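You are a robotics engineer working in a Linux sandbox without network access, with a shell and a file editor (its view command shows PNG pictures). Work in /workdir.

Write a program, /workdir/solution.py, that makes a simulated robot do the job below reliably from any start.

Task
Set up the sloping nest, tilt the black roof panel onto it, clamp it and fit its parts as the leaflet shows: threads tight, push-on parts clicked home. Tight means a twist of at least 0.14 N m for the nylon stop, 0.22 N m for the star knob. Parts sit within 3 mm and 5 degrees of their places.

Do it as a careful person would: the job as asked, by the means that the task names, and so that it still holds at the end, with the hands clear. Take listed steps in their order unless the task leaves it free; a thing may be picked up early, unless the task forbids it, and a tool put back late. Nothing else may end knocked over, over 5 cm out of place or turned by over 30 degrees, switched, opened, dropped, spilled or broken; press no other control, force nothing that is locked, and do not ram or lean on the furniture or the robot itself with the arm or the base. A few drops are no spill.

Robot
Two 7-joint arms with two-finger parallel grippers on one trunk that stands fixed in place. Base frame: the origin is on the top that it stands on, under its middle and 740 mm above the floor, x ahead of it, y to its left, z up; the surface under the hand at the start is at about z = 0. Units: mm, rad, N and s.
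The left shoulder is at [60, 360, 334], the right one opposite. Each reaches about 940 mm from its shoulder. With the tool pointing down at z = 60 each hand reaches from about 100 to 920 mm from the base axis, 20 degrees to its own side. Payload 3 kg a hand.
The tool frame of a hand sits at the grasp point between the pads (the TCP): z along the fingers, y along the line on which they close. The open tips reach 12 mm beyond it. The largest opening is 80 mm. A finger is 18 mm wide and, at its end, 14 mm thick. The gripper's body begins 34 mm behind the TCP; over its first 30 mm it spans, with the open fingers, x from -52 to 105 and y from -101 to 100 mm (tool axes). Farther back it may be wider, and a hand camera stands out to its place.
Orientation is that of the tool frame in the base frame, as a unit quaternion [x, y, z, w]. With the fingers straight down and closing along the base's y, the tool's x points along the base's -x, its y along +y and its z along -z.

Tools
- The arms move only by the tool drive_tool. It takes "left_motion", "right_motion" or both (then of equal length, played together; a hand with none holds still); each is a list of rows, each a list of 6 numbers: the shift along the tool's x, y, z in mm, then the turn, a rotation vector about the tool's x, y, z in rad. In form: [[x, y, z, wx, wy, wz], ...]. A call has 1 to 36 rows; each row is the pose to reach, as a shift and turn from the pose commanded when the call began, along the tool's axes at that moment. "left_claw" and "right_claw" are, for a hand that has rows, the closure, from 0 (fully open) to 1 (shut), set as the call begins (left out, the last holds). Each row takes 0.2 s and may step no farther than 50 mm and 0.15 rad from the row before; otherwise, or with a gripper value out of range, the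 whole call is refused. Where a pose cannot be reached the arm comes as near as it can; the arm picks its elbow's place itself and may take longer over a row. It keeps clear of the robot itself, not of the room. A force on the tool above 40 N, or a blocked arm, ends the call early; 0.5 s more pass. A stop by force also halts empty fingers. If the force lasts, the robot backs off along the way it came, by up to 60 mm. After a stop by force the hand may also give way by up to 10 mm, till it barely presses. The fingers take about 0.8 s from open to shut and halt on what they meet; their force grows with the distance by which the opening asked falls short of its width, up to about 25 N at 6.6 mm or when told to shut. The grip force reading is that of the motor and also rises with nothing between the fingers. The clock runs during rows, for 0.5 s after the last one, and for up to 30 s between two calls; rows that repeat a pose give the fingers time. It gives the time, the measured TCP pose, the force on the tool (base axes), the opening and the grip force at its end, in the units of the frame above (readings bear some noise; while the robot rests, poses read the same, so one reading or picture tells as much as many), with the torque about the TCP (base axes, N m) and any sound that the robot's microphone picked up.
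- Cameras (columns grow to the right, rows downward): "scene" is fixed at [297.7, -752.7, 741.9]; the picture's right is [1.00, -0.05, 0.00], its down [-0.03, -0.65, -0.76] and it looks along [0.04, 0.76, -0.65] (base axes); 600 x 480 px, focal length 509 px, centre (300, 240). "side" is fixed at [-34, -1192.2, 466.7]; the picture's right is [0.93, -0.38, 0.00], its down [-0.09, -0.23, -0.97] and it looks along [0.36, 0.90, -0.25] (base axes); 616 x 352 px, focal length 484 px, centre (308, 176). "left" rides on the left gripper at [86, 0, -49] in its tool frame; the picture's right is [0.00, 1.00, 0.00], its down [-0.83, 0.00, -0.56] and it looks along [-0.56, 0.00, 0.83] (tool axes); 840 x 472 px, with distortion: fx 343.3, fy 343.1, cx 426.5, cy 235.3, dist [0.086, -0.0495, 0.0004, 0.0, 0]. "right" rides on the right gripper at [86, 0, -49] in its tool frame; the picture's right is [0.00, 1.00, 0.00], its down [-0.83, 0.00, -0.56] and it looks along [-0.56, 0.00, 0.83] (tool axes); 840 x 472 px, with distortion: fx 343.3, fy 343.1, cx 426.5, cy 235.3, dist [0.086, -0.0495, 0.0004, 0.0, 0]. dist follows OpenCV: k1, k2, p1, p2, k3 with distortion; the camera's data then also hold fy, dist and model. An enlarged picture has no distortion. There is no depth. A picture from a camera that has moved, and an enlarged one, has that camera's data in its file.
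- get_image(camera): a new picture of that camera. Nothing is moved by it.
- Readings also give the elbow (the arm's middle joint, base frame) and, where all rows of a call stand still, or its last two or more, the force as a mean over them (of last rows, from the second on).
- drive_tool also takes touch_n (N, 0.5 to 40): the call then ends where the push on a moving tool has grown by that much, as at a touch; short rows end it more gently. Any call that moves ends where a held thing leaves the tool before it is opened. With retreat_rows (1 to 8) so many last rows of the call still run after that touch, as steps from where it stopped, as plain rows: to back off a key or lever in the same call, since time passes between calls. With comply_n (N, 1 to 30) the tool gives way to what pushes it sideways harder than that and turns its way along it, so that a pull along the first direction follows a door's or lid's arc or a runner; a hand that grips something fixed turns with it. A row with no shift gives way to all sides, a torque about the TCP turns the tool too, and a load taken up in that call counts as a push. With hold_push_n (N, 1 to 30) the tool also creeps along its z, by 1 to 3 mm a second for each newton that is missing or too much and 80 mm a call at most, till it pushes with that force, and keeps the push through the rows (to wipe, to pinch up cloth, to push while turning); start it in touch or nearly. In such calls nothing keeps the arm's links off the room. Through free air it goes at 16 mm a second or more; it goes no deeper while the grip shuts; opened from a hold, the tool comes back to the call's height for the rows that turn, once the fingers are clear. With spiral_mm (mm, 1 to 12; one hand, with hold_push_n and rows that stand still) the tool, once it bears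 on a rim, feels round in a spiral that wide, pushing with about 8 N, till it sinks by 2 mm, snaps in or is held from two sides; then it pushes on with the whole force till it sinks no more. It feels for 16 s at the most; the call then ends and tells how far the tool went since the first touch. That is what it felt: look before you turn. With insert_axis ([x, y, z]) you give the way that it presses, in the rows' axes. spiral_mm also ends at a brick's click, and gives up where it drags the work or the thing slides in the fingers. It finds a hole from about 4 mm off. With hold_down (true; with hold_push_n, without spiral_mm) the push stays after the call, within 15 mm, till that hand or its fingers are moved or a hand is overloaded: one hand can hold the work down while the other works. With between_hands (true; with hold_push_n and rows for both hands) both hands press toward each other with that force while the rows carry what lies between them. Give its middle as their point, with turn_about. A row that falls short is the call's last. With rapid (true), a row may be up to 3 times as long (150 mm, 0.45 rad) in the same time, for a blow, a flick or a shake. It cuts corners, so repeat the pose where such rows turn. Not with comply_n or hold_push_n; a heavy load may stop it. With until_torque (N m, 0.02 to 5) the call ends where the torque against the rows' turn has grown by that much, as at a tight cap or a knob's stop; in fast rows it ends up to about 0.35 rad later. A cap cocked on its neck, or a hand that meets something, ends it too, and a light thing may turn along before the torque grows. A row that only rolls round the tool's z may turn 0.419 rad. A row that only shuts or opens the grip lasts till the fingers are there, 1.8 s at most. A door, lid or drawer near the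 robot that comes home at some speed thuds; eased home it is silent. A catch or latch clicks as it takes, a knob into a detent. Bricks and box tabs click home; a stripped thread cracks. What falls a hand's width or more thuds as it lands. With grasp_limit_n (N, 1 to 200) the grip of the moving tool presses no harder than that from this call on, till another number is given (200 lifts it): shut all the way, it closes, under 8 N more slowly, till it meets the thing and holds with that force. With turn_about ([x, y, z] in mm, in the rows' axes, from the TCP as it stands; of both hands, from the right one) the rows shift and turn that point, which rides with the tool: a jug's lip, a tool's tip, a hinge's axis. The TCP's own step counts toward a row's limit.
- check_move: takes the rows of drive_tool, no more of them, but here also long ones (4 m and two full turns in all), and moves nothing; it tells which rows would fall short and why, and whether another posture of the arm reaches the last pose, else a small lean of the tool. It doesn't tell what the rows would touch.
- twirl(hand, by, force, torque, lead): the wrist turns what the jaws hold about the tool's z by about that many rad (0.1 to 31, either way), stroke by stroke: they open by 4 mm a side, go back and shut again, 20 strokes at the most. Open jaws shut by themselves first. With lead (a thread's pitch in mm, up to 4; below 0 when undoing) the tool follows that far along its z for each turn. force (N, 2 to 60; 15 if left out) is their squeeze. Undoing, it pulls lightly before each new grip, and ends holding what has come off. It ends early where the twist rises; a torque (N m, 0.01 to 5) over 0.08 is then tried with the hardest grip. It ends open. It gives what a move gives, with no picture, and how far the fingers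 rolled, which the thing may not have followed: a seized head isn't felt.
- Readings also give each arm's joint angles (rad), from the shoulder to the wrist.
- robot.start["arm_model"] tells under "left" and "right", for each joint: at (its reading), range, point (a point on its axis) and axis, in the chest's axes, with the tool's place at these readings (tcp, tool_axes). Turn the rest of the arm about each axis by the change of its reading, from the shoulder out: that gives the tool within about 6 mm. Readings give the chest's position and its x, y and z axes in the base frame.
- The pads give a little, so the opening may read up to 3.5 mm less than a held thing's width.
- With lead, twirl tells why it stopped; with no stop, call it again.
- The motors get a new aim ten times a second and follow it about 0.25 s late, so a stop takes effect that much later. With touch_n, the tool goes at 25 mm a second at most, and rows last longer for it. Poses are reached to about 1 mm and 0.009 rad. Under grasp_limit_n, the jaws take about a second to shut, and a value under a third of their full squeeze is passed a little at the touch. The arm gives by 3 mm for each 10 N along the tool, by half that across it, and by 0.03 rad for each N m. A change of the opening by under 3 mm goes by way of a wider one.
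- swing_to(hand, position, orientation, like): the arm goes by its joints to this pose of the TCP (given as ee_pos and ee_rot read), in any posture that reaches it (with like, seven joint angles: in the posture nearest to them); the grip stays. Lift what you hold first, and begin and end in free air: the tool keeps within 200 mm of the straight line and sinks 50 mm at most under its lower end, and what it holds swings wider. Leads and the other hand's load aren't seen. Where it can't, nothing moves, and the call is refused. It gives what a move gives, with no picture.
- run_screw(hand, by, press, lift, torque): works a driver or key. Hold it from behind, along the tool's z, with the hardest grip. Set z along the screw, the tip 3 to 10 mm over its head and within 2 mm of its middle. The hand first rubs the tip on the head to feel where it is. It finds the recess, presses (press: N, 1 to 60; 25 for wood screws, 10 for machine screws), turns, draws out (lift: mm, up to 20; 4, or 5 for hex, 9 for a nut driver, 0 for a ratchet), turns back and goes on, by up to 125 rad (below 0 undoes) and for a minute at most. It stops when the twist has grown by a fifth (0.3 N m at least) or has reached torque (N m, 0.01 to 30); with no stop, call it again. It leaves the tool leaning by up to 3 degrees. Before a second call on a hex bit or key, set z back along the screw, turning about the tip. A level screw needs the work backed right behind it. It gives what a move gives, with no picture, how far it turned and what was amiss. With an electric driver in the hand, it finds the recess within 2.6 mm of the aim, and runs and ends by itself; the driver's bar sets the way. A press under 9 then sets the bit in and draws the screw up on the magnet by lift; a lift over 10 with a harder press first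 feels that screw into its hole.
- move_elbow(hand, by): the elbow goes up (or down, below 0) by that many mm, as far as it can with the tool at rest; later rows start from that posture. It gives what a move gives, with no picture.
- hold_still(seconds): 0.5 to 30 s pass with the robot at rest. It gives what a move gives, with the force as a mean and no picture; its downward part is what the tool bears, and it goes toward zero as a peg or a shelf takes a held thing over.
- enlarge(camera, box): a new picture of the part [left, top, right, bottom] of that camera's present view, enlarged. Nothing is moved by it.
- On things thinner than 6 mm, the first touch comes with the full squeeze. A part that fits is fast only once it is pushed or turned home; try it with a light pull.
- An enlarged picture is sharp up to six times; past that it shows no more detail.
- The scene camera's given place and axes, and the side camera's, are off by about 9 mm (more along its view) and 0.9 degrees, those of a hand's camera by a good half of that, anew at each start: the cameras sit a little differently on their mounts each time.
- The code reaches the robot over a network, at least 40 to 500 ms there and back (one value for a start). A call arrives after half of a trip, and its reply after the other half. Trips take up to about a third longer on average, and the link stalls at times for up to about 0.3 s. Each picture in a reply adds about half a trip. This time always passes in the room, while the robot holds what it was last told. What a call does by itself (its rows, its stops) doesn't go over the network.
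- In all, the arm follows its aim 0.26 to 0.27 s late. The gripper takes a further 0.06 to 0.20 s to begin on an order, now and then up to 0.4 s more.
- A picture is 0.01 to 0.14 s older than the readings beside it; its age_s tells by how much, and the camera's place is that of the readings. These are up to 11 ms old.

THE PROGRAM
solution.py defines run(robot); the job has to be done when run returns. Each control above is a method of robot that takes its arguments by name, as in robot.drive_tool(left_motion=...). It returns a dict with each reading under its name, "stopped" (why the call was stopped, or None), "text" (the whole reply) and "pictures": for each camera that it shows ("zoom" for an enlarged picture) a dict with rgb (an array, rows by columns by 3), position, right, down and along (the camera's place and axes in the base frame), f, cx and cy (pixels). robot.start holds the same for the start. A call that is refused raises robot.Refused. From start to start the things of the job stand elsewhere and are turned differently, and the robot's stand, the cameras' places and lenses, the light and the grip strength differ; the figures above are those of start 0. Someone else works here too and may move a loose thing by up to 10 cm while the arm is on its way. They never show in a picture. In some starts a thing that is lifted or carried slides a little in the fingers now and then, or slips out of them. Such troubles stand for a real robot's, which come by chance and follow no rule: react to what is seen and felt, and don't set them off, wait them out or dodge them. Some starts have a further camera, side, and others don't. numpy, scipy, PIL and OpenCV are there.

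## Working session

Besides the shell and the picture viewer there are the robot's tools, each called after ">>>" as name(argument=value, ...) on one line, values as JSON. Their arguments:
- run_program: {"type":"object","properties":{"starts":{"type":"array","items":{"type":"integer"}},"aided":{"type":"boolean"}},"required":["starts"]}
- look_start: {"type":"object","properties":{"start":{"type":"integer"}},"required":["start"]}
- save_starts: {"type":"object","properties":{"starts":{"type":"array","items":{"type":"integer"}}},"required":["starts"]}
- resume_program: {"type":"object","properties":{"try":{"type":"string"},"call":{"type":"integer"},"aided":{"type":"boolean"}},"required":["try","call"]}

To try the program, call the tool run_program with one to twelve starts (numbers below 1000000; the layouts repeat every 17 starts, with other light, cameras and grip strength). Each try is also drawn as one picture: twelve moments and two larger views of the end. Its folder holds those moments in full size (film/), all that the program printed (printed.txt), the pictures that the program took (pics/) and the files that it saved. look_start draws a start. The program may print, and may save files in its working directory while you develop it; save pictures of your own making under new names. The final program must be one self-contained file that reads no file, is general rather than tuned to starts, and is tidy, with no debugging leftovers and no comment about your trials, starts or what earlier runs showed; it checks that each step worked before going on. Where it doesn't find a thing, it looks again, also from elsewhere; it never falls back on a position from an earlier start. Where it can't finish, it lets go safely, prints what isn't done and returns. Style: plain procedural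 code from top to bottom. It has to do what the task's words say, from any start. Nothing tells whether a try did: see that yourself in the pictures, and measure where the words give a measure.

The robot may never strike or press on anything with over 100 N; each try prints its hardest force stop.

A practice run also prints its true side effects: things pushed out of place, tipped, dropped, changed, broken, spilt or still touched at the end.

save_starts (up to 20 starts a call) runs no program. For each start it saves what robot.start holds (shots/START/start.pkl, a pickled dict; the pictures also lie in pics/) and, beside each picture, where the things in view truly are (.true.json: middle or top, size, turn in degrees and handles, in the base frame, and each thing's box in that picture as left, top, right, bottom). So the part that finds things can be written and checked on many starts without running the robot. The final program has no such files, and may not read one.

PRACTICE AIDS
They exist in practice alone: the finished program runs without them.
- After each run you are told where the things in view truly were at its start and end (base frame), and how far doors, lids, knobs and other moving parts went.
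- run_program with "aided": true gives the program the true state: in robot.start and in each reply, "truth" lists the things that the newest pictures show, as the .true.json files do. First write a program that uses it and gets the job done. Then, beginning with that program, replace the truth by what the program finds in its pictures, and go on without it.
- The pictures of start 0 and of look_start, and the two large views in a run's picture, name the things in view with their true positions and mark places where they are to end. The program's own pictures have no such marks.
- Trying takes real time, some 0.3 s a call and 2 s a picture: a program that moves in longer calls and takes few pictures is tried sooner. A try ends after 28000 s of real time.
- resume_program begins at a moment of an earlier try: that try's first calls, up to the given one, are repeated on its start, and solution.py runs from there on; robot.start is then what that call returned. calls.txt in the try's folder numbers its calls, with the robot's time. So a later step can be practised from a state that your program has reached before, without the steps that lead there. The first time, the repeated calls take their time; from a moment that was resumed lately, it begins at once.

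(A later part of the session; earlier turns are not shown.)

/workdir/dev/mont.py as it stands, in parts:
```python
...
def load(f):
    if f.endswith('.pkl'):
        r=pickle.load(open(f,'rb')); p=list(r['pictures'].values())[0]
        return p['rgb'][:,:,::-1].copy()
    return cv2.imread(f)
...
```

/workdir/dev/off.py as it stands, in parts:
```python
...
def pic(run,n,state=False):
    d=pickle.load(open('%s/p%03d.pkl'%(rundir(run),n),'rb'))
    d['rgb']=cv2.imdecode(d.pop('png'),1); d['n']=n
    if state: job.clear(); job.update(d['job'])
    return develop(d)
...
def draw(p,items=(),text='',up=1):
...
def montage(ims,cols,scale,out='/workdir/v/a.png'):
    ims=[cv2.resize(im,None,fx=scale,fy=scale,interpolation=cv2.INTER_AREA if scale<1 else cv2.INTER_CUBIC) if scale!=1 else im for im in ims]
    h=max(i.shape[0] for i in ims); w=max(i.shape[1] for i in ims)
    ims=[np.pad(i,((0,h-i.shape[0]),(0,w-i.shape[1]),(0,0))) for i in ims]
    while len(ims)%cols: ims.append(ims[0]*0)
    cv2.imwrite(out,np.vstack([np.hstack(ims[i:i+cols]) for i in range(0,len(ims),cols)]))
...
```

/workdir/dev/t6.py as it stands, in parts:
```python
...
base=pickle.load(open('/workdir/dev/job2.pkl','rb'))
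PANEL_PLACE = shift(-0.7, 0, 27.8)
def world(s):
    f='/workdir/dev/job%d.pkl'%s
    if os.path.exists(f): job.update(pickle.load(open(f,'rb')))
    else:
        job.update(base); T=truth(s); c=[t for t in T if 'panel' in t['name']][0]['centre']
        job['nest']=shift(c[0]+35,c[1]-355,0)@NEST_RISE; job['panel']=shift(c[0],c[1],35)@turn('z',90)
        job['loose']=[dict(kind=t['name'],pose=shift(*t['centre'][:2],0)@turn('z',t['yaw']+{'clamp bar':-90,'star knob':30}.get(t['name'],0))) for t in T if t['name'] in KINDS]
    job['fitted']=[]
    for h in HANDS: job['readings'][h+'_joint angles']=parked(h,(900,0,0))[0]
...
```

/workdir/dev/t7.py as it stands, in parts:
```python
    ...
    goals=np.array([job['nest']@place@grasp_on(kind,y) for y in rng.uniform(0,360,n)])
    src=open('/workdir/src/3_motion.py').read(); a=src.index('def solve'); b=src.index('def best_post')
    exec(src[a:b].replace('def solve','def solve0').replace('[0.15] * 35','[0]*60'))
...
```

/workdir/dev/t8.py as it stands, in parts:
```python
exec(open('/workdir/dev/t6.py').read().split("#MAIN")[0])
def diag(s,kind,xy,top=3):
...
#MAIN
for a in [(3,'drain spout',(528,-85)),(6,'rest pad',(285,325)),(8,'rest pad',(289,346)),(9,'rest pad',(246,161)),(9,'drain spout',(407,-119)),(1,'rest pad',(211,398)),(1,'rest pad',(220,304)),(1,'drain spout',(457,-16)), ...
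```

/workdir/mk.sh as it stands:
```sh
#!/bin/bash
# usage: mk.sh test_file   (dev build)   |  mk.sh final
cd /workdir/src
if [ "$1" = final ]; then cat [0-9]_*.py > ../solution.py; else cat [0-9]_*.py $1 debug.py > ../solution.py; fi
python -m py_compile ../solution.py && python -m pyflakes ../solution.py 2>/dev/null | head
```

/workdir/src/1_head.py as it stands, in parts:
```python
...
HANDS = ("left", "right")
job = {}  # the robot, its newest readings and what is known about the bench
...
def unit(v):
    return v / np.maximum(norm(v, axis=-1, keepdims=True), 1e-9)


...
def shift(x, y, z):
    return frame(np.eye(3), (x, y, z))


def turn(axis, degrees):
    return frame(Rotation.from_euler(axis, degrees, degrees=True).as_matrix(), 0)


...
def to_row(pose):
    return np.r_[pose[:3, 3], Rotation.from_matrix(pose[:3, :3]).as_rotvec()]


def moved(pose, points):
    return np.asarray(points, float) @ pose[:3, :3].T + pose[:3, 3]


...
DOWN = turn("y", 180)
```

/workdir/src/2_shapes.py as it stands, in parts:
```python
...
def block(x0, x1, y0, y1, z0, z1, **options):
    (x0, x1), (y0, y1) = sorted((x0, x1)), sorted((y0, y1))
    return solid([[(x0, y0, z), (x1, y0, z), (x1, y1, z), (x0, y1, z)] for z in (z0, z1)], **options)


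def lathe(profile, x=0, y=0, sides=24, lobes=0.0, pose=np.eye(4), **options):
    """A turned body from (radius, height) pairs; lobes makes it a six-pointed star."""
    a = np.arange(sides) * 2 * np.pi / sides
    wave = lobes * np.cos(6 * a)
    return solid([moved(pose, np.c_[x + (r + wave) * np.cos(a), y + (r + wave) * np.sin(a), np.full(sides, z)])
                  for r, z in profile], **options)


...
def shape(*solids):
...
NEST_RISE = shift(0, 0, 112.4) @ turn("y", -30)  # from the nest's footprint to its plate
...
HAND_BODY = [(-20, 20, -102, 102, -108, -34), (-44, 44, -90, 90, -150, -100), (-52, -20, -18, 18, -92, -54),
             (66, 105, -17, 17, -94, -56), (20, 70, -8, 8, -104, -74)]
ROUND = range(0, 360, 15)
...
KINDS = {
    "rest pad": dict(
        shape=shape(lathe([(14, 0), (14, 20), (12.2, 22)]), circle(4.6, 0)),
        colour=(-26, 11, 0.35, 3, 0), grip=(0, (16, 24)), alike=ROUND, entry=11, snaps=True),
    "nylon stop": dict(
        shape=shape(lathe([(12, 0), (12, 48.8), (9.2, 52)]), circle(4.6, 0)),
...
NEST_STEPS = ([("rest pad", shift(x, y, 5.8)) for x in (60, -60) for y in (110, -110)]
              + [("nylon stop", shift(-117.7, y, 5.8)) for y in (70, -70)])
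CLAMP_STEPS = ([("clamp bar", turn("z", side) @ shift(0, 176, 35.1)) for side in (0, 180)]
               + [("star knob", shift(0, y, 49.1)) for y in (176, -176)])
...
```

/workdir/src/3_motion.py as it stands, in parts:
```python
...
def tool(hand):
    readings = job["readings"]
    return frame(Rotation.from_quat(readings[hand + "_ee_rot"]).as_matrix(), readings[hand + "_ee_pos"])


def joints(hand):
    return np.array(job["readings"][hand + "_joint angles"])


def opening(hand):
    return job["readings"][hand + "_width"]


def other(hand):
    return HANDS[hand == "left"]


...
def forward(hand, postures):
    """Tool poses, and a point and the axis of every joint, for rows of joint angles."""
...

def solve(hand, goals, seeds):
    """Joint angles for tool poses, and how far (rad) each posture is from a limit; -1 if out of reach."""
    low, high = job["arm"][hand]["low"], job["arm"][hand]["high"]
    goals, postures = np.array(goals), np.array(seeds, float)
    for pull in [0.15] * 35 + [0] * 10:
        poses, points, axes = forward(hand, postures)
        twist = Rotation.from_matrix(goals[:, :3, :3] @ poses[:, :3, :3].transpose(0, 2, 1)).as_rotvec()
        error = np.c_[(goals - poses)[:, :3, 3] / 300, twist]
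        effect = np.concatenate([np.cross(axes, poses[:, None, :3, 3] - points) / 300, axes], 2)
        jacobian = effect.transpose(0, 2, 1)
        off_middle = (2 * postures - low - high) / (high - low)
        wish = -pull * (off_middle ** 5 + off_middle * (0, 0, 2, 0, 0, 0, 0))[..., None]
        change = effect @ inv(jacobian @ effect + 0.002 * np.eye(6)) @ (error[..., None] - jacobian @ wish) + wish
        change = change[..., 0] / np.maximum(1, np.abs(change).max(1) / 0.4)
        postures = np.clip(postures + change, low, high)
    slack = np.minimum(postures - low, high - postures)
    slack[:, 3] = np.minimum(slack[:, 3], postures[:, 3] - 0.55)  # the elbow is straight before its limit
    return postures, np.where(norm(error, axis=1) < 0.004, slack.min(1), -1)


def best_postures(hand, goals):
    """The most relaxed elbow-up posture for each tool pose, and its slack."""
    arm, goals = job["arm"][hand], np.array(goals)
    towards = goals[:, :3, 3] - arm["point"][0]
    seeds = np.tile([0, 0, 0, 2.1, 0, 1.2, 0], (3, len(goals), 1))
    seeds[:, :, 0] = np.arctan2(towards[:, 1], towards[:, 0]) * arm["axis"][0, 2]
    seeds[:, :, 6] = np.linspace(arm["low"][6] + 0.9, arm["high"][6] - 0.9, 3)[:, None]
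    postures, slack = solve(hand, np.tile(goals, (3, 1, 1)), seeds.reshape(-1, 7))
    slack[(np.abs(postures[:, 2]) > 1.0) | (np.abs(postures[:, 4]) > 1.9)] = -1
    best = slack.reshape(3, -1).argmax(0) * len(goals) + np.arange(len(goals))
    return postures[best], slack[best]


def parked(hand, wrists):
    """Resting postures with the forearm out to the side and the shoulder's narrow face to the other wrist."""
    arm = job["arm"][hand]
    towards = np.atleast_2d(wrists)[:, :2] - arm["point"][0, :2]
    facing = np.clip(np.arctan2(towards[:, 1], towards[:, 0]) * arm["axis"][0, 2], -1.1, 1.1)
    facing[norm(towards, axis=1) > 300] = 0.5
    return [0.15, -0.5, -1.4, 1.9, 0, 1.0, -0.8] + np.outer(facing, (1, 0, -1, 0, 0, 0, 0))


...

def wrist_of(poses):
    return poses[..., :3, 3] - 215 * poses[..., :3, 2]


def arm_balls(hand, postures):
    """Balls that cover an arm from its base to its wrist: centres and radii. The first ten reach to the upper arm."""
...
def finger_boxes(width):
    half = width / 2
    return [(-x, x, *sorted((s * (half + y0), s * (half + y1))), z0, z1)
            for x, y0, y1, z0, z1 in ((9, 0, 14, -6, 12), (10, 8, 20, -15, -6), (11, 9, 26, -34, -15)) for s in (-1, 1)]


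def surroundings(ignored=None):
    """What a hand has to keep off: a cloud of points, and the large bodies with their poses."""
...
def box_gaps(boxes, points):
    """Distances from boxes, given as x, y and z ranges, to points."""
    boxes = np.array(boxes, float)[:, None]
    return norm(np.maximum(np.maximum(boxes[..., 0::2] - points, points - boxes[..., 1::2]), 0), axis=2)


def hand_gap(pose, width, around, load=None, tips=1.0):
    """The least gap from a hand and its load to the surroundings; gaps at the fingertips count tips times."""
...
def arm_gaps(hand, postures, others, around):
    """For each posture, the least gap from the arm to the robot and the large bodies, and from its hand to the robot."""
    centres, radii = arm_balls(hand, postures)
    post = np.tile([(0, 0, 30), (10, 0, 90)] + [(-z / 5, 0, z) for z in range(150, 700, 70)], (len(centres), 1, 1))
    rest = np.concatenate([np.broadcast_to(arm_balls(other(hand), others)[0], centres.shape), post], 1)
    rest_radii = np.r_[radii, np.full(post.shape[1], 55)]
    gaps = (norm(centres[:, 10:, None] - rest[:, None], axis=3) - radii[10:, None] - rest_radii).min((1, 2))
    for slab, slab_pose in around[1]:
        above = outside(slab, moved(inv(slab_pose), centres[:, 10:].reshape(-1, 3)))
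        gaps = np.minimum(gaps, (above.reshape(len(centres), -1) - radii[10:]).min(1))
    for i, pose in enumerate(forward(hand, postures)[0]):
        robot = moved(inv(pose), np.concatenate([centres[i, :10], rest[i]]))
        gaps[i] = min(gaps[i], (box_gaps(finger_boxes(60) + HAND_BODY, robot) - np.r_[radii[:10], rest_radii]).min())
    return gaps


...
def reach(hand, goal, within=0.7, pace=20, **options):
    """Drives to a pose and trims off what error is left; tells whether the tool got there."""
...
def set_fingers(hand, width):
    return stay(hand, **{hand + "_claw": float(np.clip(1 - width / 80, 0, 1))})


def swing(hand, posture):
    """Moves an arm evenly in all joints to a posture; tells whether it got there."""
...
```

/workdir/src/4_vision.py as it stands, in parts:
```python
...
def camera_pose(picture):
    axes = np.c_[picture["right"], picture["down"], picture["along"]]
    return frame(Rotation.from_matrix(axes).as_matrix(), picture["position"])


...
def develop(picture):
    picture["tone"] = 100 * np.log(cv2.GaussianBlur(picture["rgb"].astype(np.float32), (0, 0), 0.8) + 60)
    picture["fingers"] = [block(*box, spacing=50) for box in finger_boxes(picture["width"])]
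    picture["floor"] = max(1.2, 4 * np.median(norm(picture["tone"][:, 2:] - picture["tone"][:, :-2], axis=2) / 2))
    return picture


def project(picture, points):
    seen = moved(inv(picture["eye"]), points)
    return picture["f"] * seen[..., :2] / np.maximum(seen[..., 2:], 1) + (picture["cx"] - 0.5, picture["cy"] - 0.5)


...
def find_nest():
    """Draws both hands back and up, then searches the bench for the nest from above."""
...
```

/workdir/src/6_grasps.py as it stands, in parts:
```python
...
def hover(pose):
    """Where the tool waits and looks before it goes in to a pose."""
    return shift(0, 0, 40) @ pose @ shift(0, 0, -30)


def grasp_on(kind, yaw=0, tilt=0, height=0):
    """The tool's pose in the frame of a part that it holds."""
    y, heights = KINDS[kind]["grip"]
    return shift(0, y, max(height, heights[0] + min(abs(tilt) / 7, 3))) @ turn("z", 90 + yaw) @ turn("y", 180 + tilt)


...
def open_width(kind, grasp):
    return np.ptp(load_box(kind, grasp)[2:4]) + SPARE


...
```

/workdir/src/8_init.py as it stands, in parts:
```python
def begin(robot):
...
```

```bash
cd /workdir && python - <<'EOF'
s=open('src/3_motion.py').read()
a=s.index('def solve('); b=s.index('def parked(')
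s=s[:a]+'''def solve(hand, goals, seeds):
    """Joint angles for tool poses, and how far (rad) each posture is from a limit; -1 if out of reach."""
    low, high = job["arm"][hand]["low"], job["arm"][hand]["high"]
    goals, seeds, postures = np.array(goals), np.array(seeds, float), np.array(seeds, float)
    for pull in [0.15] * 30 + [0] * 10:
        poses, points, axes = forward(hand, postures)
        twist = Rotation.from_matrix(goals[:, :3, :3] @ poses[:, :3, :3].transpose(0, 2, 1)).as_rotvec()
        error = np.c_[(goals - poses)[:, :3, 3] / 300, twist]
        effect = np.concatenate([np.cross(axes, poses[:, None, :3, 3] - points) / 300, axes], 2)
        jacobian = effect.transpose(0, 2, 1)
        off_middle = (2 * postures - low - high) / (high - low)
        wish = -pull * (off_middle ** 5 * (1, 1, 1, 1, 1, 1, 0) + (postures - seeds) * (0, 0, 1, 0, 0, 0, 0))[..., None]
        change = effect @ inv(jacobian @ effect + 0.002 * np.eye(6)) @ (error[..., None] - jacobian @ wish) + wish
        postures += change[..., 0] / np.maximum(1, np.abs(change).max(1) / 0.4)
        postures[:, :6] = np.clip(postures[:, :6], low[:6], high[:6])
        postures[:, 6] -= 2 * np.pi * np.round((postures[:, 6] - (low[6] + high[6]) / 2) / (2 * np.pi))
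    slack = np.minimum(postures - low, high - postures)
    slack[:, 3] = np.minimum(slack[:, 3], postures[:, 3] - 0.55)  # the elbow is straight before its limit
    return postures, np.where(norm(error, axis=1) < 0.004, slack.min(1), -1)


def postures_for(hand, goals, manner=(0, 0)):
    """Postures for tool poses and their slack; manner gives the twist (rad) of the upper arm and of the forearm."""
    arm, goals = job["arm"][hand], np.array(goals)
    towards = goals[:, :3, 3] - arm["point"][0]
    flipped = abs(manner[1]) > 2
    seeds = np.tile([0, 0.5 * flipped, manner[0], 2.1 + 0.6 * flipped, manner[1], 1.2 - 1.2 * flipped, 0], (len(goals), 1))
    seeds[:, 0] = np.arctan2(towards[:, 1], towards[:, 0]) * arm["axis"][0, 2] - manner[0]
    return solve(hand, goals, seeds)


'''+s[b:]
s=s.replace('''    rest_radii = np.r_[radii, np.full(post.shape[1], 55)]''','''    rest_radii = np.r_[radii, np.full(post.shape[1], 55)] + SELF_MARGIN''')
s=s.replace("np.r_[radii[:10], rest_radii]","np.r_[radii[:10] + SELF_MARGIN, rest_radii]")
s=s.replace('''def wrist_of(poses):''','''SELF_MARGIN = 20  # the robot will not come nearer to itself than this


def wrist_of(poses):''')
open('src/3_motion.py','w').write(s)
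EOF
sed -i 's/best_postures/postures_for/' src/*.py
cat > dev/t9.py <<'EOF'
exec(open('/workdir/dev/t6.py').read().split("#MAIN")[0])
rng=np.random.default_rng(0)
def setup(s,kind,xy):
    world(s); order=list(KINDS)
    part=min((p for p in job['loose'] if p['kind']==kind),key=lambda p:norm(p['pose'][:2,3]-xy))
    job['loose']=[p for p in job['loose'] if order.index(p['kind'])>order.index(kind)]+[part]
    if order.index(kind)>1:
        job['panel']=job['nest']@PANEL_PLACE; job['fitted']=[dict(kind=k,pose=job['nest']@p) for k,p in NEST_STEPS]
    return part
MAN=[(0,0),(.7,0),(-.7,0),(1.3,0),(-1.3,0),(0,2.6),(0,-2.6),(.5,2.6),(-.5,2.6),(.5,-2.6),(-.5,-2.6)]
def best(goals,hovers,gap,hows,around):
    for hand in HANDS:
        res=[]
        for m in MAN:
            q,sl=postures_for(hand,hovers,m); f,fs=solve(hand,goals,q); o=parked(other(hand),wrist_of(goals))
            r=np.minimum(arm_gaps(hand,q,o,around),arm_gaps(hand,f,o,around)); sl=np.minimum(sl,fs)
            v=np.minimum(np.minimum(sl*100,r),gap); i=v.argmax()
            res.append((v[i],'%s %s sl%.2f room %.0f gap %.0f q%s'%(m,hows[i].round(),sl[i],r[i],gap[i],f[i].round(1))))
        print('  ',hand,'normal %.0f'%res[0][0],'|',max(res)[1], [int(v) for v,_ in res])
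def diag(s,kind,xy):
    part=setup(s,kind,xy); around=surroundings(part); print('--',s,kind,xy)
    N=1500; H=KINDS[kind]['grip'][1]
    hows=np.c_[rng.uniform(0,360,N) if len(KINDS[kind]['alike'])>2 else rng.choice([0,90,180,270],N)+rng.uniform(-12,12,N),rng.uniform(-50,50,N),rng.uniform(H[0],H[-1],N),rng.uniform(-10,10,N),rng.uniform(-5,5,N)]
    gs=[]
    for y,t,h,sd,o in hows:
        g=grasp_on(kind,y,t,h); gs.append(shift(*unit(g[:3,0]*(1,1,0))*o)@g@turn('x',sd))
    goals=np.array([part['pose']@g for g in gs]); hovers=np.array([hover(g) for g in goals]); t0=time.time()
    gap=np.array([min(hand_gap(g+t*(h-g),open_width(kind,w)-6,around,tips=3) for t in (0,.3)) for g,h,w in zip(goals,hovers,gs)])
    i=np.argsort(-gap)[:200]; t1=time.time()
    best(goals[i],hovers[i],gap[i],hows[i],around)
#MAIN
print(base['arm']['left']['low'],base['arm']['left']['high'])
for a in [(8,'rest pad',(289,346)),(9,'rest pad',(246,161)),(1,'rest pad',(211,398)),(1,'rest pad',(220,304)),(1,'drain spout',(457,-16)),(7,'rest pad',(238,339)),(7,'rest pad',(202,414)),(7,'rest pad',(174,298)),(14,'rest pad',(139,253)),(14,'clamp bar',(75,-55)),(5,'clamp bar',(297,-109))]: diag(*a)
world(1)
for kind,place in (NEST_STEPS[4],CLAMP_STEPS[2]):
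    job['loose']=[]; print(kind)
    hows=np.array([(y,) for y in ROUND]); goals=np.array([job['nest']@place@grasp_on(kind,*h) for h in hows])
    best(goals,goals@shift(0,0,-5),np.full(24,99),hows,surroundings())
EOF
time python dev/t9.py
```

```text
[-2.86 -1.73 -2.86  0.1  -2.86 -0.58 -3.65] [2.86 1.73 2.86 3.04 2.86 3.12 2.08]
-- 8 rest pad (289, 346)
   left normal 0 | (0, 2.6) [271.   0.  23.  -9.   3.] sl0.20 room 31 gap 9 q[ 0.7  0.4 -0.1  2.8  2.1 -0.1 -1.5] [0, 2, 0, 0, 0, 8, 4, 7, 8, 5, 7]
   right normal 9 | (1.3, 0) [271.   0.  23.  -9.   3.] sl0.31 room 31 gap 9 q[ 0.6  1.3  0.9  1.4 -1.1  0.9  1.8] [8, 8, 0, 8, 0, -75, 0, -74, -75, 0, 0]
-- 9 rest pad (246, 161)
   left normal 1 | (-0.5, -2.6) [148.  26.  23.   7.  -4.] sl0.20 room 47 gap 4 q[ 1.8  0.4 -0.8  2.8 -2.6  0.2  0.1] [0, 0, 0, 0, 0, 1, 1, 0, 1, 0, 4]
   right normal 5 | (1.3, 0) [150.  47.  19.   7.  -5.] sl0.69 room 9 gap 5 q[ 0.6  1.   0.9  2.  -1.7  1.5 -0.4] [4, 5, 3, 5, 0, 0, 1, 0, 0, 5, 0]
-- 1 rest pad (211, 398)
   left normal -100 | (0, 2.6) [130.   0.  21.  -7.   1.] sl0.05 room 8 gap 6 q[-0.6  0.3  0.3  2.9  2.8  0.1  0.8] [-100, -100, -100, -100, -100, 4, 2, 2, 0, 2, 4]
   right normal -29 | (0.7, 0) [235.  21.  23. -10.  -5.] sl0.09 room -0 gap 4 q[ 1.   1.1  0.5  1.4 -0.2  0.4  2. ] [-28, 0, -40, -8, -56, -100, -64, -100, -100, -43, -100]
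-- 1 rest pad (220, 304)
   left normal -100 | (0.5, 2.6) [274.  14.  23.  -6.   5.] sl0.05 room -1 gap 5 q[-0.3  0.6  0.8  2.8  2.1 -0.4 -1.5] [-100, -100, -100, -100, -100, 0, -10, 0, -9, -17, -4]
   right normal 8 | (1.3, 0) [77.  7. 22.  4. -3.] sl0.53 room 14 gap 9 q[ 0.6  1.2  1.   1.6 -1.3  1.  -0.9] [8, 8, -24, 8, -61, -100, -100, -100, -100, -36, -100]
-- 1 drain spout (457, -16)
   left normal 3 | (1.3, 0) [355. -33.  20.  10.   4.] sl0.45 room 15 gap 3 q[ 0.1  1.1  1.   1.9 -1.3  1.5 -3.2] [3, 3, 0, 3, 0, -19, -9, -20, -20, 0, -20]
   right normal 3 | (1.3, 0) [355. -33.  20.  10.   4.] sl0.12 room 45 gap 3 q[-0.1  0.8  0.8  2.5  0.2 -0.5 -1.4] [3, 3, 3, 3, 1, 3, 3, 3, 3, 3, 3]
-- 7 rest pad (238, 339)
   left normal -100 | (0.5, 2.6) [73.  7. 23.  1.  3.] sl0.05 room 30 gap 0 q[ 1.   0.3 -0.5  2.9  2.6  0.2  0.8] [-100, -100, -100, -100, -100, 0, 0, 0, -8, 0, 0]
   right normal 0 | (1.3, 0) [95. 12. 19. -1.  3.] sl0.46 room 11 gap 7 q[ 0.7  1.3  0.9  1.4 -1.3  1.1 -1.3] [0, 4, -14, 6, -54, -88, -80, -88, -88, -49, -80]
-- 7 rest pad (202, 414)
   left normal -100 | (0.5, 2.6) [139.  -2.  19.  -7.   1.] sl0.06 room 6 gap 3 q[-0.7  0.3  0.3  2.9  2.7  0.1  0.9] [-100, -100, -100, -100, -100, 1, 2, 2, 0, 2, 2]
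   right normal -29 | (1.3, 0) [245.  20.  23.  -3.  -4.] sl0.05 room 7 gap 1 q[ 0.8  1.4  0.9  1.1 -0.6  0.9  2. ] [-28, -7, -34, 1, -47, -100, -63, -100, -77, -37, -85]
-- 7 rest pad (174, 298)
   left normal -100 | (-0.5, -2.6) [37. -7. 23.  5. -0.] sl0.06 room -11 gap 13 q[ 0.8  0.3 -0.4  3.  -2.5  0.  -1.2] [-100, -100, -100, -100, -100, -11, -12, -11, -11, -12, -11]
   right normal -11 | (0, 0) [37. -7. 23.  5. -0.] sl0.95 room -11 gap 13 q[ 1.3  0.8  0.1  1.8 -0.   0.4 -0.8] [-11, -11, -21, -11, -55, -100, -59, -100, -62, -59, -59]
-- 14 rest pad (139, 253)
   left normal -100 | (0.5, 2.6) [ 37. -18.  23.   0.  -1.] sl0.08 room 9 gap 18 q[ 0.4  0.5  0.8  2.9  2.2 -0.4  1.3] [-100, -100, -100, -100, -100, -7, -6, 7, -7, -6, 7]
   right normal 14 | (0, 0) [ 39. -23.  24.   2.  -3.] sl0.84 room 14 gap 15 q[ 1.3  0.7  0.1  2.   0.9  0.3 -1.7] [14, 14, -17, 14, -47, -100, -100, -100, -6, -28, -100]
-- 14 clamp bar (75, -55)
   left normal -10 | (0, 0) [262. -33.  19.   0.   3.] sl0.52 room -10 gap 9 q[ 1.4  0.4  0.   2.5  1.   0.6 -2.7] [-10, -10, -10, -10, -17, -12, -38, -21, -12, -22, -17]
   right normal -10 | (0.7, 0) [262. -33.  19.   0.   3.] sl0.21 room -10 gap 9 q[ 0.7  0.4  0.6  2.8  1.   0.4 -2.8] [-10, -10, -10, -10, -10, -12, -19, -17, -12, -11, -20]
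-- 5 clamp bar (297, -109)
   left normal 4 | (1.3, 0) [280.  47.  19.  -1.  -4.] sl0.61 room 44 gap 4 q[ 0.3  0.9  0.9  2.3 -2.1  1.2 -0.6] [4, 4, 4, 4, 0, 0, 4, 0, 0, 4, 0]
   right normal 4 | (0.7, 0) [280.  47.  19.  -1.  -4.] sl0.23 room 44 gap 4 q[ 0.4  0.5  0.7  2.7 -1.8  1.1 -0.2] [4, 4, 4, 0, 4, 0, 4, 0, 0, 4, 4]
nylon stop
   left normal -100 | (1.3, 0) [0] sl-1.00 room 3 gap 99 q[-0.4 -0.7  2.   3.   2.6  0.3  0.6] [-100, -100, -100, -100, -100, -100, -100, -100, -100, -100, -100]
   right normal 9 | (0.7, 0) [60] sl0.92 room 9 gap 99 q[ 0.8  0.8  0.6  1.8 -1.3  1.  -0.5] [9, 9, -12, 9, -46, -100, -4, -100, -100, 9, -100]
star knob
   left normal -100 | (-0.5, 2.6) [225] sl0.04 room 49 gap 99 q[ 0.1 -0.4  0.2  3.   2.3 -0.1 -2.8] [-100, -100, -100, -100, -100, 2, 2, -100, 4, 4, 0]
   right normal -9 | (1.3, 0) [150] sl0.52 room 7 gap 99 q[ 0.8  1.2  1.   1.1 -1.5  1.4 -2.4] [-8, 3, -31, 6, -58, -100, -100, -100, -100, 0, -100]
real	0m49.533s
user	0m48.763s
sys	0m0.733s
```

```bash
cd /workdir && cat > src/t_x.py <<'EOF'
TRACE=[]
import re
def run(robot):
    begin(robot); find_nest(); job['nest']=shift(380,200,0)@NEST_RISE; job['panel']=shift(345,555,35)@turn('z',90)
    rng=np.random.default_rng(0); data=[]
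    def probe(tag,h,centre,az0,az1,n,r0,yaw0,dyaw,zs=(20,30)):
        t0=time.time()
        for k in range(n):
            az=rng.uniform(az0,az1); u=turn('z',az)[:3,0]
            R=turn('z',yaw0+rng.uniform(-dyaw,dyaw))@DOWN@turn('y',rng.uniform(-25,25))@turn('x',rng.uniform(-8,8))
            z=rng.uniform(*zs)
            path=[shift(*(np.array([*centre,z])+u*r))@R for r in np.linspace(r0,r0-175,36)]
            r=robot.check_move(**{h+'_motion':[to_row(inv(tool(h))@g).tolist() for g in path]})
            txt=[l for l in r['text'].split('\n') if 'short' in l]
            data.append(dict(tag=tag,hand=h,path=path,txt=txt,q=joints(h),o=joints(other(h)),w=opening(h)))
            if k<2: print(tag,txt)
        print(tag,time.time()-t0,joints(h))
        pickle.dump(data,open('probes.pkl','wb'))
    def go(h,pose,m=(0,0)):
        q,s=postures_for(h,[pose],m); print(swing(h,q[0]),s)
    swing('left',parked('left',(160,260,0))[0]); set_fingers('right',36); set_fingers('left',36)
    go('right',shift(200,120,150)@DOWN)
    probe('col','right',(60,360),-110,-40,150,250,45,160)
    swing('left',parked('left',(260,380,0))[0])
    go('right',shift(330,330,260)@DOWN)
    probe('fore0','right',(60,360),-25,30,60,290,45,100,(20,90))
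    go('right',shift(330,330,260)@DOWN,(1.1,0))
    probe('fore1','right',(60,360),-25,30,80,290,45,100,(20,90))
    go('right',shift(400,0,400)@DOWN)
    go('right',shift(250,-80,150)@DOWN)
    probe('post','right',(0,0),-70,40,120,220,0,150)
    go('right',shift(400,-300,400)@DOWN)
    go('left',shift(400,360,400)@DOWN)
    go('left',shift(300,360,330)@DOWN,(0,2.6))
    probe('own','left',(60,360),-40,30,100,240,180,150)
EOF
./mk.sh t_x.py
```

```text
(no output)
```

>>> run_program(starts=[1], aided=true)

```text
start 1: the program ran to its end; ended at 89 s after 529 calls; force stops 0; side effects: none; picture: runs/013_start1/film.png
truly, at the start (base frame, mm): black roof panel middle [345.0, 555.0, 46.0], turned 0.0 degrees; clamp bar middle [203.0, -20.0, 7.0], turned -121.0 degrees; rail slider middle [296.0, -157.0, 18.0], turned -80.0 degrees; clamp bar middle [138.0, -40.0, 7.0], turned -99.0 degrees; rail slider middle [351.0, -264.0, 18.0], turned -94.0 degrees; rest pad middle [211.0, 398.0, 11.0], turned -74.0 degrees; rest pad middle [220.0, 305.0, 11.0], turned -91.0 degrees; rest pad middle [220.0, 224.0, 11.0], turned -84.0 degrees; rest pad middle [154.0, 152.0, 11.0], turned -89.0 degrees; nylon stop middle [217.0, 86.0, 26.0], turned -113.0 degrees; nylon stop middle [118.0, 103.0, 26.0], turned -104.0 degrees; star knob middle [269.0, -56.0, 15.0], turned -74.0 degrees; rail buffer middle [318.0, -24.0, 17.0], turned -95.0 degrees; drain spout middle [456.0, -17.0, 17.0], turned -93.0 degrees; star knob middle [231.0, -134.0, 15.0], turned -80.0 degrees; rail buffer middle [320.0, -119.0, 17.0], turned -65.0 degrees
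truly, at the end (base frame, mm): black roof panel middle [345.0, 555.0, 46.0], turned 0.0 degrees; clamp bar middle [203.0, -20.0, 7.0], turned -121.0 degrees; rail slider middle [296.0, -157.0, 18.0], turned -80.0 degrees; clamp bar middle [138.0, -40.0, 7.0], turned -99.0 degrees; rail slider middle [351.0, -264.0, 18.0], turned -94.0 degrees; rest pad middle [211.0, 398.0, 11.0], turned -74.0 degrees; rest pad middle [220.0, 305.0, 11.0], turned -91.0 degrees; rest pad middle [220.0, 224.0, 11.0], turned -84.0 degrees; rest pad middle [154.0, 152.0, 11.0], turned -89.0 degrees; nylon stop middle [217.0, 86.0, 26.0], turned -113.0 degrees; nylon stop middle [118.0, 103.0, 26.0], turned -104.0 degrees; star knob middle [269.0, -56.0, 15.0], turned -74.0 degrees; rail buffer middle [318.0, -24.0, 17.0], turned -95.0 degrees; drain spout middle [456.0, -17.0, 17.0], turned -93.0 degrees; star knob middle [231.0, -134.0, 15.0], turned -80.0 degrees; rail buffer middle [320.0, -119.0, 17.0], turned -65.0 degrees
0.03  0.58  1.31]
True [0.69]
fore0 ["right hand would fall short: row 17, 18, 19, 20, 21, 22, 23, 24, 25, 26, 27, 28, 29, 30, 31, 32, 33, 34, 35, 36 (row 17: the arm would meet the robot's body; short by 7.0 mm and 0.0 rad; no clear posture reaches the last pose from here)"]
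fore0 ['right hand would fall short: row 1, 2, 3, 4, 5, 6, 7, 8, 10, 17, 18, 19, 20, 21, 22, 23, 24, 25, 26, 27, 28, 29, 30, 31, 32, 33, 34, 35, 36 (row 1: the arm is stretched; short by 53.0 mm and 0.175 rad; no clear posture reaches the last pose from here)']
fore0 59.41306662559509 [ 1.18  0.69  0.03  1.24 -0.02  1.21  1.21]
True [0.55]
fore1 ["right hand would fall short: row 23, 24, 25, 26, 27, 28, 29, 30, 31, 32, 33, 34, 35, 36 (row 23: the arm would meet the robot's body; short by 5.0 mm and 0.0 rad; no clear posture reaches the last pose from here)"]
fore1 ['right hand would fall short: row 1, 2, 3, 4, 5, 6, 7, 8, 9, 10, 11, 12, 13, 14, 15, 16, 17, 18, 19, 20, 31, 32, 33, 34, 35, 36 (row 1: the arm is stretched; short by 116.0 mm and 0.192 rad; no clear posture reaches the last pose from here)']
fore1 87.85052800178528 [ 0.63  0.92  0.94  1.2  -0.72  1.36  1.51]
True [0.92]
True [0.12]
post ["right hand would fall short: row 1, 2, 3, 4, 5, 6, 7, 8, 9, 10, 11, 12, 13, 14, 15, 16, 17, 18, 19, 20, 21, 22, 23, 24, 25, 26, 27, 28, 29, 30, 31, 32, 33, 34, 35, 36 (row 1: the arm would meet the robot's body; short by 24.0 mm and 0.262 rad; no clear posture reaches the last pose from here)"]
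post ["right hand would fall short: row 20, 21, 22, 23, 24, 25, 26, 27, 28, 29, 30, 31, 32, 33, 34, 35, 36 (row 20: the arm would meet the robot's body; short by 6.0 mm and 0.0 rad; no clear posture reaches the last pose from here)"]
post 126.1347303390503 [ 0.91 -0.25  0.08  2.92  0.04  0.47  0.94]
True [0.51]
True [0.5]
True [-1.]
own ['left hand would fall short: row 1, 2, 3, 4, 5, 6, 7, 8, 9, 10, 11, 12, 13, 14, 15, 16, 17, 18, 19, 20, 21, 22, 23, 24, 25, 26, 27, 28, 29, 30, 31, 32, 33, 34, 35, 36 (row 1: joint 1, 6 at its end (1 is at the shoulder); short by 74.0 mm and 0.471 rad; no clear posture reaches the last pose from here)']
own ['left hand would fall short: row 1, 4, 5, 6, 7, 8, 9, 10, 11, 12, 13, 14, 15, 16, 17, 18, 19, 20, 21, 22, 23, 24, 25, 26, 27, 28, 29, 30, 31, 32, 33, 34, 35, 36 (row 1: joint 5 at its end (1 is at the shoulder); short by 101.0 mm and 0.244 rad; no clear posture reaches the last pose from here)']
own 88.39047765731812 [ 0.72 -0.52 -0.48  2.43  2.84 -0.57 -2.77]
```

```bash
cd /workdir && cat > dev/t10.py <<'EOF'
exec(open('/workdir/dev/t6.py').read().split("#MAIN")[0])
world(1)
D=pickle.load(open('runs/013_start1/probes.pkl','rb'))
from collections import Counter
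B=[]
cnt=Counter()
for d in D:
    if not d['txt']: cnt[d['tag'],'free']+=1; continue
    m=re.search(r'row ([\d, ]+) \(row (\d+): (.*?); short by ([\d.]+) mm and ([\d.]+)',d['txt'][0])
    rows=list(map(int,m.group(1).split(','))); first=rows[0]
    cnt[d['tag'],m.group(3)[:34],first>1]+=1
    if first>1 and 'meet' in m.group(3):
        p=d['path']; u=unit(p[0][:3,3]-p[1][:3,3])
        B.append(dict(d,why=m.group(3),pose=shift(*u*2.5)@p[first-1],short=float(m.group(4))))
#MAIN
for k in sorted(cnt): print(k,cnt[k])
names=['tip']*2+['mid']*2+['root']*2+['body','wrist','cw','cam','boom']
for tag in ('col','post','own','fore0','fore1'):
    out={}
    for b in B:
        if b['tag']!=tag: continue
        c=(0,0) if tag=='post' else (60,360)
        zs=np.arange(0,330,5); pts=moved(inv(b['pose']),np.c_[np.tile(c,(len(zs),1)),zs])
        g=box_gaps(finger_boxes(b['w'])+HAND_BODY,pts); i,j=np.unravel_index(g.argmin(),g.shape)
        out.setdefault((names[i],b['why'][19:]),[]).append(int(g.min()))
    print(tag); [print('  ',k,sorted(v)) for k,v in out.items()]
EOF
python dev/t10.py
```

```text
('col', 'joint 7 at its end (1 is at the sh', True) 1
('col', 'the arm would meet the other arm', True) 1
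('col', "the arm would meet the robot's bod", False) 58
('col', "the arm would meet the robot's bod", True) 90
('fore0', 'the arm is stretched', False) 29
('fore0', 'the arm would meet the other arm', True) 6
('fore0', "the arm would meet the robot's bod", True) 25
('fore1', 'the arm is stretched', False) 33
('fore1', 'the arm would meet the other arm', True) 7
('fore1', "the arm would meet the robot's bod", True) 40
('own', 'joint 1 at its end (1 is at the sh', False) 2
('own', 'joint 1, 5 at its end (1 is at the', False) 2
('own', 'joint 1, 6 at its end (1 is at the', False) 4
('own', 'joint 1, 7 at its end (1 is at the', False) 2
('own', 'joint 3, 5 at its end (1 is at the', False) 2
('own', 'joint 4 at its end (1 is at the sh', False) 2
('own', 'joint 4, 6 at its end (1 is at the', True) 2
('own', 'joint 5 at its end (1 is at the sh', False) 1
('own', 'joint 5, 6 at its end (1 is at the', False) 8
('own', 'joint 5, 6, 7 at its end (1 is at ', False) 2
('own', 'joint 6, 7 at its end (1 is at the', False) 12
('own', "the arm can't take that pose from ", False) 2
('own', "the arm would meet the robot's bod", False) 6
('own', "the arm would meet the robot's bod", True) 53
('post', 'joint 4 at its end (1 is at the sh', False) 22
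('post', 'joint 7 at its end (1 is at the sh', False) 4
('post', "the arm would meet the robot's bod", False) 15
('post', "the arm would meet the robot's bod", True) 79
col
   ('wrist', "the robot's body") [59, 63, 63, 68, 75, 77, 81, 83, 83, 83, 84, 85, 86, 86, 86, 88, 89, 89, 91, 91, 92, 92, 93, 93, 94, 95, 98, 99, 99, 102, 119, 153]
   ('body', "the robot's body") [92, 93, 94, 94, 94, 95, 95, 95, 95, 95, 95, 96, 96, 97, 97, 97, 97, 97, 98, 98, 98, 98, 98, 98, 99, 99, 99, 99, 100, 101, 151]
   ('cam', "the robot's body") [93, 96, 96, 97, 98, 98, 98, 98, 99, 99, 100, 100, 101, 101, 102, 103, 106, 134]
   ('cw', "the robot's body") [100, 100, 100, 101, 103, 103, 103, 104, 105]
   ('wrist', 'the other arm') [81]
post
   ('body', "the robot's body") [17, 18, 23, 24, 25, 26, 26, 27, 27, 28, 28, 29, 30, 30, 31, 34, 38, 41, 51, 75, 96, 114]
   ('cam', "the robot's body") [9, 12, 13, 22, 23, 25, 26, 27, 31, 31, 34, 35, 35, 35, 36, 38, 39, 39, 42, 67, 82]
   ('wrist', "the robot's body") [0, 1, 2, 2, 2, 5, 9, 10, 12, 12, 14, 17, 17, 17, 19, 21, 21, 29, 30, 33, 33, 35, 36, 38, 39, 39, 41, 44, 55, 67, 70, 77, 78, 88]
   ('cw', "the robot's body") [30, 34]
own
   ('wrist', "the robot's body") [70, 76, 76, 79, 80, 82, 83, 84, 85, 85, 86, 89, 90, 91, 93, 97, 103, 103, 108]
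   ('body', "the robot's body") [85, 87, 88, 89, 89, 90, 91, 91, 91, 92, 93, 93, 93, 93, 94, 94, 95, 95, 95, 95, 95, 96, 96, 96, 99, 99, 101, 102, 105]
   ('cw', "the robot's body") [102, 102, 102]
   ('cam', "the robot's body") [95, 99]
fore0
   ('body', "the robot's body") [91, 91, 93, 93, 94, 97, 97, 97, 98, 99]
   ('cam', "the robot's body") [95, 95, 96, 97, 98, 102, 104]
   ('wrist', "the robot's body") [55, 59, 66, 74, 78, 80, 83, 87]
   ('cam', 'the other arm') [63, 98, 100, 103]
   ('wrist', 'the other arm') [103, 109]
fore1
   ('wrist', "the robot's body") [65, 67, 73, 75, 86, 87, 89, 89, 90, 91, 94, 95, 95]
   ('cam', 'the other arm') [63, 65, 67, 92]
   ('body', "the robot's body") [93, 95, 95, 96, 97, 98, 98, 98, 99, 100, 100]
   ('cam', "the robot's body") [87, 91, 92, 93, 95, 95, 98, 98, 98, 99, 100, 101, 103, 104, 107]
   ('cw', "the robot's body") [103]
   ('wrist', 'the other arm') [79, 101, 129]
```

```bash
cd /workdir && cat > dev/t11.py <<'EOF'
exec(open('/workdir/dev/t10.py').read().split("#MAIN\n")[0])
names=['body','cw','cam','boom']+['w%d'%i for i in range(3)]+['e1','e2','f300','f230','f160','l5a','l5b','wr']
boxes=[HAND_BODY[0]]+HAND_BODY[2:]
for b in B:
    q,sl=solve(b['hand'],[b['pose']],[b['q']]); b['post']=q[0]; b['sl']=sl[0]
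def dists(b,pts):
    c,r=arm_balls(b['hand'],b['post']); c=c[0]
    order=[18,19,20,10,11,12,13,14,15,16,17]
    return np.r_[box_gaps(boxes,moved(inv(b['pose']),pts)),norm(c[order,None]-pts,axis=2)-r[order,None]]
zs=np.arange(0,335,5)
for tag in ('col','own','fore0','fore1'):
    out={}
    for b in B:
        if b['tag']!=tag or 'other' in b['why']: continue
        pts=np.c_[np.tile((60,360),(len(zs),1)),zs]
        g=dists(b,pts); low=g[:4].min()
        if low<104: i,j=np.unravel_index(g[:4].argmin(),g[:4].shape); out.setdefault('lowothers',[]).append(int(g[4:].min()))
        else:
            i,j=np.unravel_index(g.argmin(),g.shape); out.setdefault(names[i],[]).append((int(g.min()),int(zs[j]),int(low),moved(inv(b['pose']),pts[28]).round().astype(int).tolist()))
    print(tag); [print('  ',k,sorted(v)[:25]) for k,v in out.items()]
print('other arm')
for b in B:
    if 'other' in b['why']:
        c,r=arm_balls('left',b['o']); g=dists(b,c[0])-r; i,j=np.unravel_index(g[:,2:].argmin(),g[:,2:].shape)
        print('  ',b['tag'],names[i],j+2,int(g[i,j+2]),round(b['sl'],2),b['post'])
P=[b for b in B if b['tag']=='post']
def res(x): return np.array([dists(b,np.c_[x[0]+x[1]*zs,0*zs,zs])[:7].min()-x[2] for b in P])
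r=least_squares(res,[-60,-0.1,90],loss='cauchy',f_scale=4); print(r.x,np.sort(r.fun).round())
print([(int(f),b['pose'][:3,3].round().tolist()) for f,b in zip(r.fun,P) if f>15])
EOF
python dev/t11.py; python dev/off.py 010_start14 2 0.7 15 16
```

```text
col
   lowothers [77, 85, 85, 87, 97, 99, 100, 105, 111, 114, 115, 117, 118, 121, 123, 124, 125, 125, 126, 130, 131, 131, 132, 132, 132]
   w0 [(68, 220, 118, [-133, 34, -194]), (72, 225, 116, [-121, 74, -183]), (76, 225, 110, [-127, -65, -175]), (76, 225, 111, [-142, -25, -173]), (77, 225, 109, [-135, 48, -171]), (77, 230, 110, [-129, -67, -168]), (79, 225, 105, [-140, 32, -163]), (81, 230, 104, [-123, 75, -158]), (105, 240, 113, [-129, -100, -140])]
   body [(121, 60, 121, [149, -147, -86]), (151, 65, 151, [159, -189, -75]), (164, 140, 164, [-152, -199, -109])]
   cam [(106, 75, 106, [212, -11, -119]), (134, 90, 134, [244, -25, -87])]
   cw [(104, 90, 104, [-165, -31, -80]), (105, 90, 105, [-167, -24, -65])]
own
   lowothers [45, 48, 50, 51, 57, 70, 75, 79, 82, 83, 87, 89, 91, 92, 95, 97, 102, 103, 107, 108, 113, 120, 122, 125, 125]
   w0 [(80, 225, 114, [-145, 12, -174]), (88, 220, 113, [-114, 101, -179]), (91, 225, 115, [-120, 98, -171]), (104, 230, 113, [-127, 104, -150])]
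   body [(105, 70, 105, [-126, 114, -100]), (105, 120, 105, [22, -204, -144]), (117, 120, 117, [-89, -191, -149])]
fore0
   lowothers [36, 52, 58, 65, 70, 71, 73, 76, 78, 82, 83, 87, 91, 96, 100, 104, 106, 108, 108, 112, 121, 124, 155, 166]
   l5b [(90, 265, 104, [203, 55, -83])]
fore1
   lowothers [85, 88, 92, 93, 103, 111, 112, 115, 115, 116, 117, 119, 120, 120, 120, 122, 123, 126, 127, 133, 139, 139, 140, 140, 140]
   cam [(104, 85, 104, [211, 4, -107]), (107, 170, 107, [212, 1, -63])]
other arm
   col w0 3 10 0.93 [ 1.27  0.8   0.14  1.67 -0.41  1.07 -0.35]
   fore0 l5b 4 12 0.49 [ 1.26  0.87  0.03  1.39 -0.13  0.86  1.59]
   fore0 l5a 4 -7 0.66 [1.28 0.96 0.07 1.21 0.22 1.17 0.77]
   fore0 l5b 3 0 0.62 [ 1.31  1.04  0.03  1.17 -0.32  0.87  1.01]
   fore0 l5b 3 3 0.04 [ 1.31  0.99  0.02  1.26 -0.1   0.86  2.04]
   fore0 l5b 3 20 -0.17 [ 1.28  0.99  0.01  1.34 -0.    0.85  2.25]
   fore0 l5b 3 -6 0.04 [ 1.34  1.02  0.01  1.18 -0.38  1.07  2.04]
   fore1 cam 2 8 0.35 [ 0.54  1.02  0.91  1.68 -0.58  0.83  1.73]
   fore1 cam 2 5 0.58 [ 0.73  1.15  0.88  1.29 -0.59  1.14  1.34]
   fore1 cam 2 10 -0.01 [ 0.54  1.    0.9   1.69 -0.6   0.82  2.09]
   fore1 body 2 46 0.01 [ 0.77  1.23  0.81  1.24 -0.91  0.76 -3.64]
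   fore1 l5b 3 0 0.39 [ 0.96  1.34  0.82  0.94 -1.22  1.35 -0.63]
   fore1 cam 2 34 0.07 [ 0.66  1.14  0.79  1.54 -1.01  0.69 -3.58]
   fore1 cam 2 72 0.08 [ 0.62  1.05  0.84  1.54 -0.95  1.03 -3.57]
[ 3.84 -0.31 44.51] [-13.  -9.  -9.  -8.  -8.  -8.  -7.  -6.  -6.  -6.  -6.  -6.  -5.  -5.  -5.  -5.  -4.  -4.  -4.  -4.  -4.  -3.  -3.  -2.  -2.  -2.  -2.  -2.  -2.  -1.  -1.  -1.  -1.   1.   1.   1.   1.   2.   2.
   3.   3.   3.   3.   3.   3.   4.   4.   4.   5.   5.   6.   6.   7.   8.   8.   9.   9.   9.  11.  11.  11.  12.  13.  16.  16.  21.  27.  30.  31.  36.  43.  54.  56.  64.  64.  67.  73.  79.
  79.]
[(42, [182.0, 10.0, 22.0]), (54, [142.0, -97.0, 23.0]), (72, [204.0, -75.0, 30.0]), (16, [104.0, -111.0, 23.0]), (78, [209.0, -60.0, 26.0]), (79, [174.0, 94.0, 23.0]), (35, [127.0, 10.0, 29.0]), (67, [171.0, 108.0, 24.0]), (56, [186.0, -50.0, 28.0]), (27, [171.0, -21.0, 25.0]), (63, [192.0, -78.0, 26.0]), (29, [134.0, -100.0, 22.0]), (30, [118.0, -88.0, 23.0]), (63, [151.0, -119.0, 30.0]), (16, [94.0, -42.0, 27.0]), (20, [103.0, -44.0, 23.0])]
```

View /workdir/v/a.png

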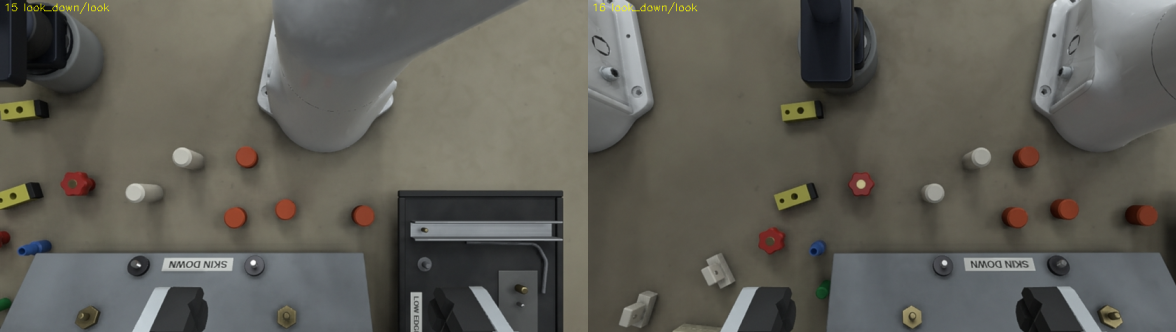

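```bash
cd /workdir && cat > /tmp/x.py <<'EOF'
exec(open('/workdir/dev/off.py').read().split("if __name__")[0])
ims=[]
M=shape(lathe([(48,0),(48,40)]),block(-40,50,-30,30,70,85))
for run,n in (('010_start14',16),('010_start14',17),('010_start2',15),('010_start2',16)):
    p=pic(run,n); c=project(p,np.array([10,0,40.])).astype(int)
    im=draw(p,[(M,np.eye(4))],up=2); im=np.pad(im,((300,300),(300,300),(0,0)))
    ims.append(im[c[1]*2+300-170:c[1]*2+300+170,c[0]*2+300-190:c[0]*2+300+190])
st=pickle.load(open('shots/14/start.pkl','rb'))
for cam in st['pictures']:
    if cam in HANDS: continue
    p=dict(st['pictures'][cam]); p.update(eye=camera_pose(p),width=80,tool=shift(0,0,5000)); develop(p); c=project(p,np.array([10,0,40.])).astype(int)
    im=draw(p,[(M,np.eye(4))],up=3); im=np.pad(im,((300,300),(300,300),(0,0)))
    ims.append(im[c[1]*3+300-170:c[1]*3+300+170,c[0]*3+300-190:c[0]*3+300+190])
montage(ims,3,1)
EOF
python /tmp/x.py
```

```text
(no output)
```

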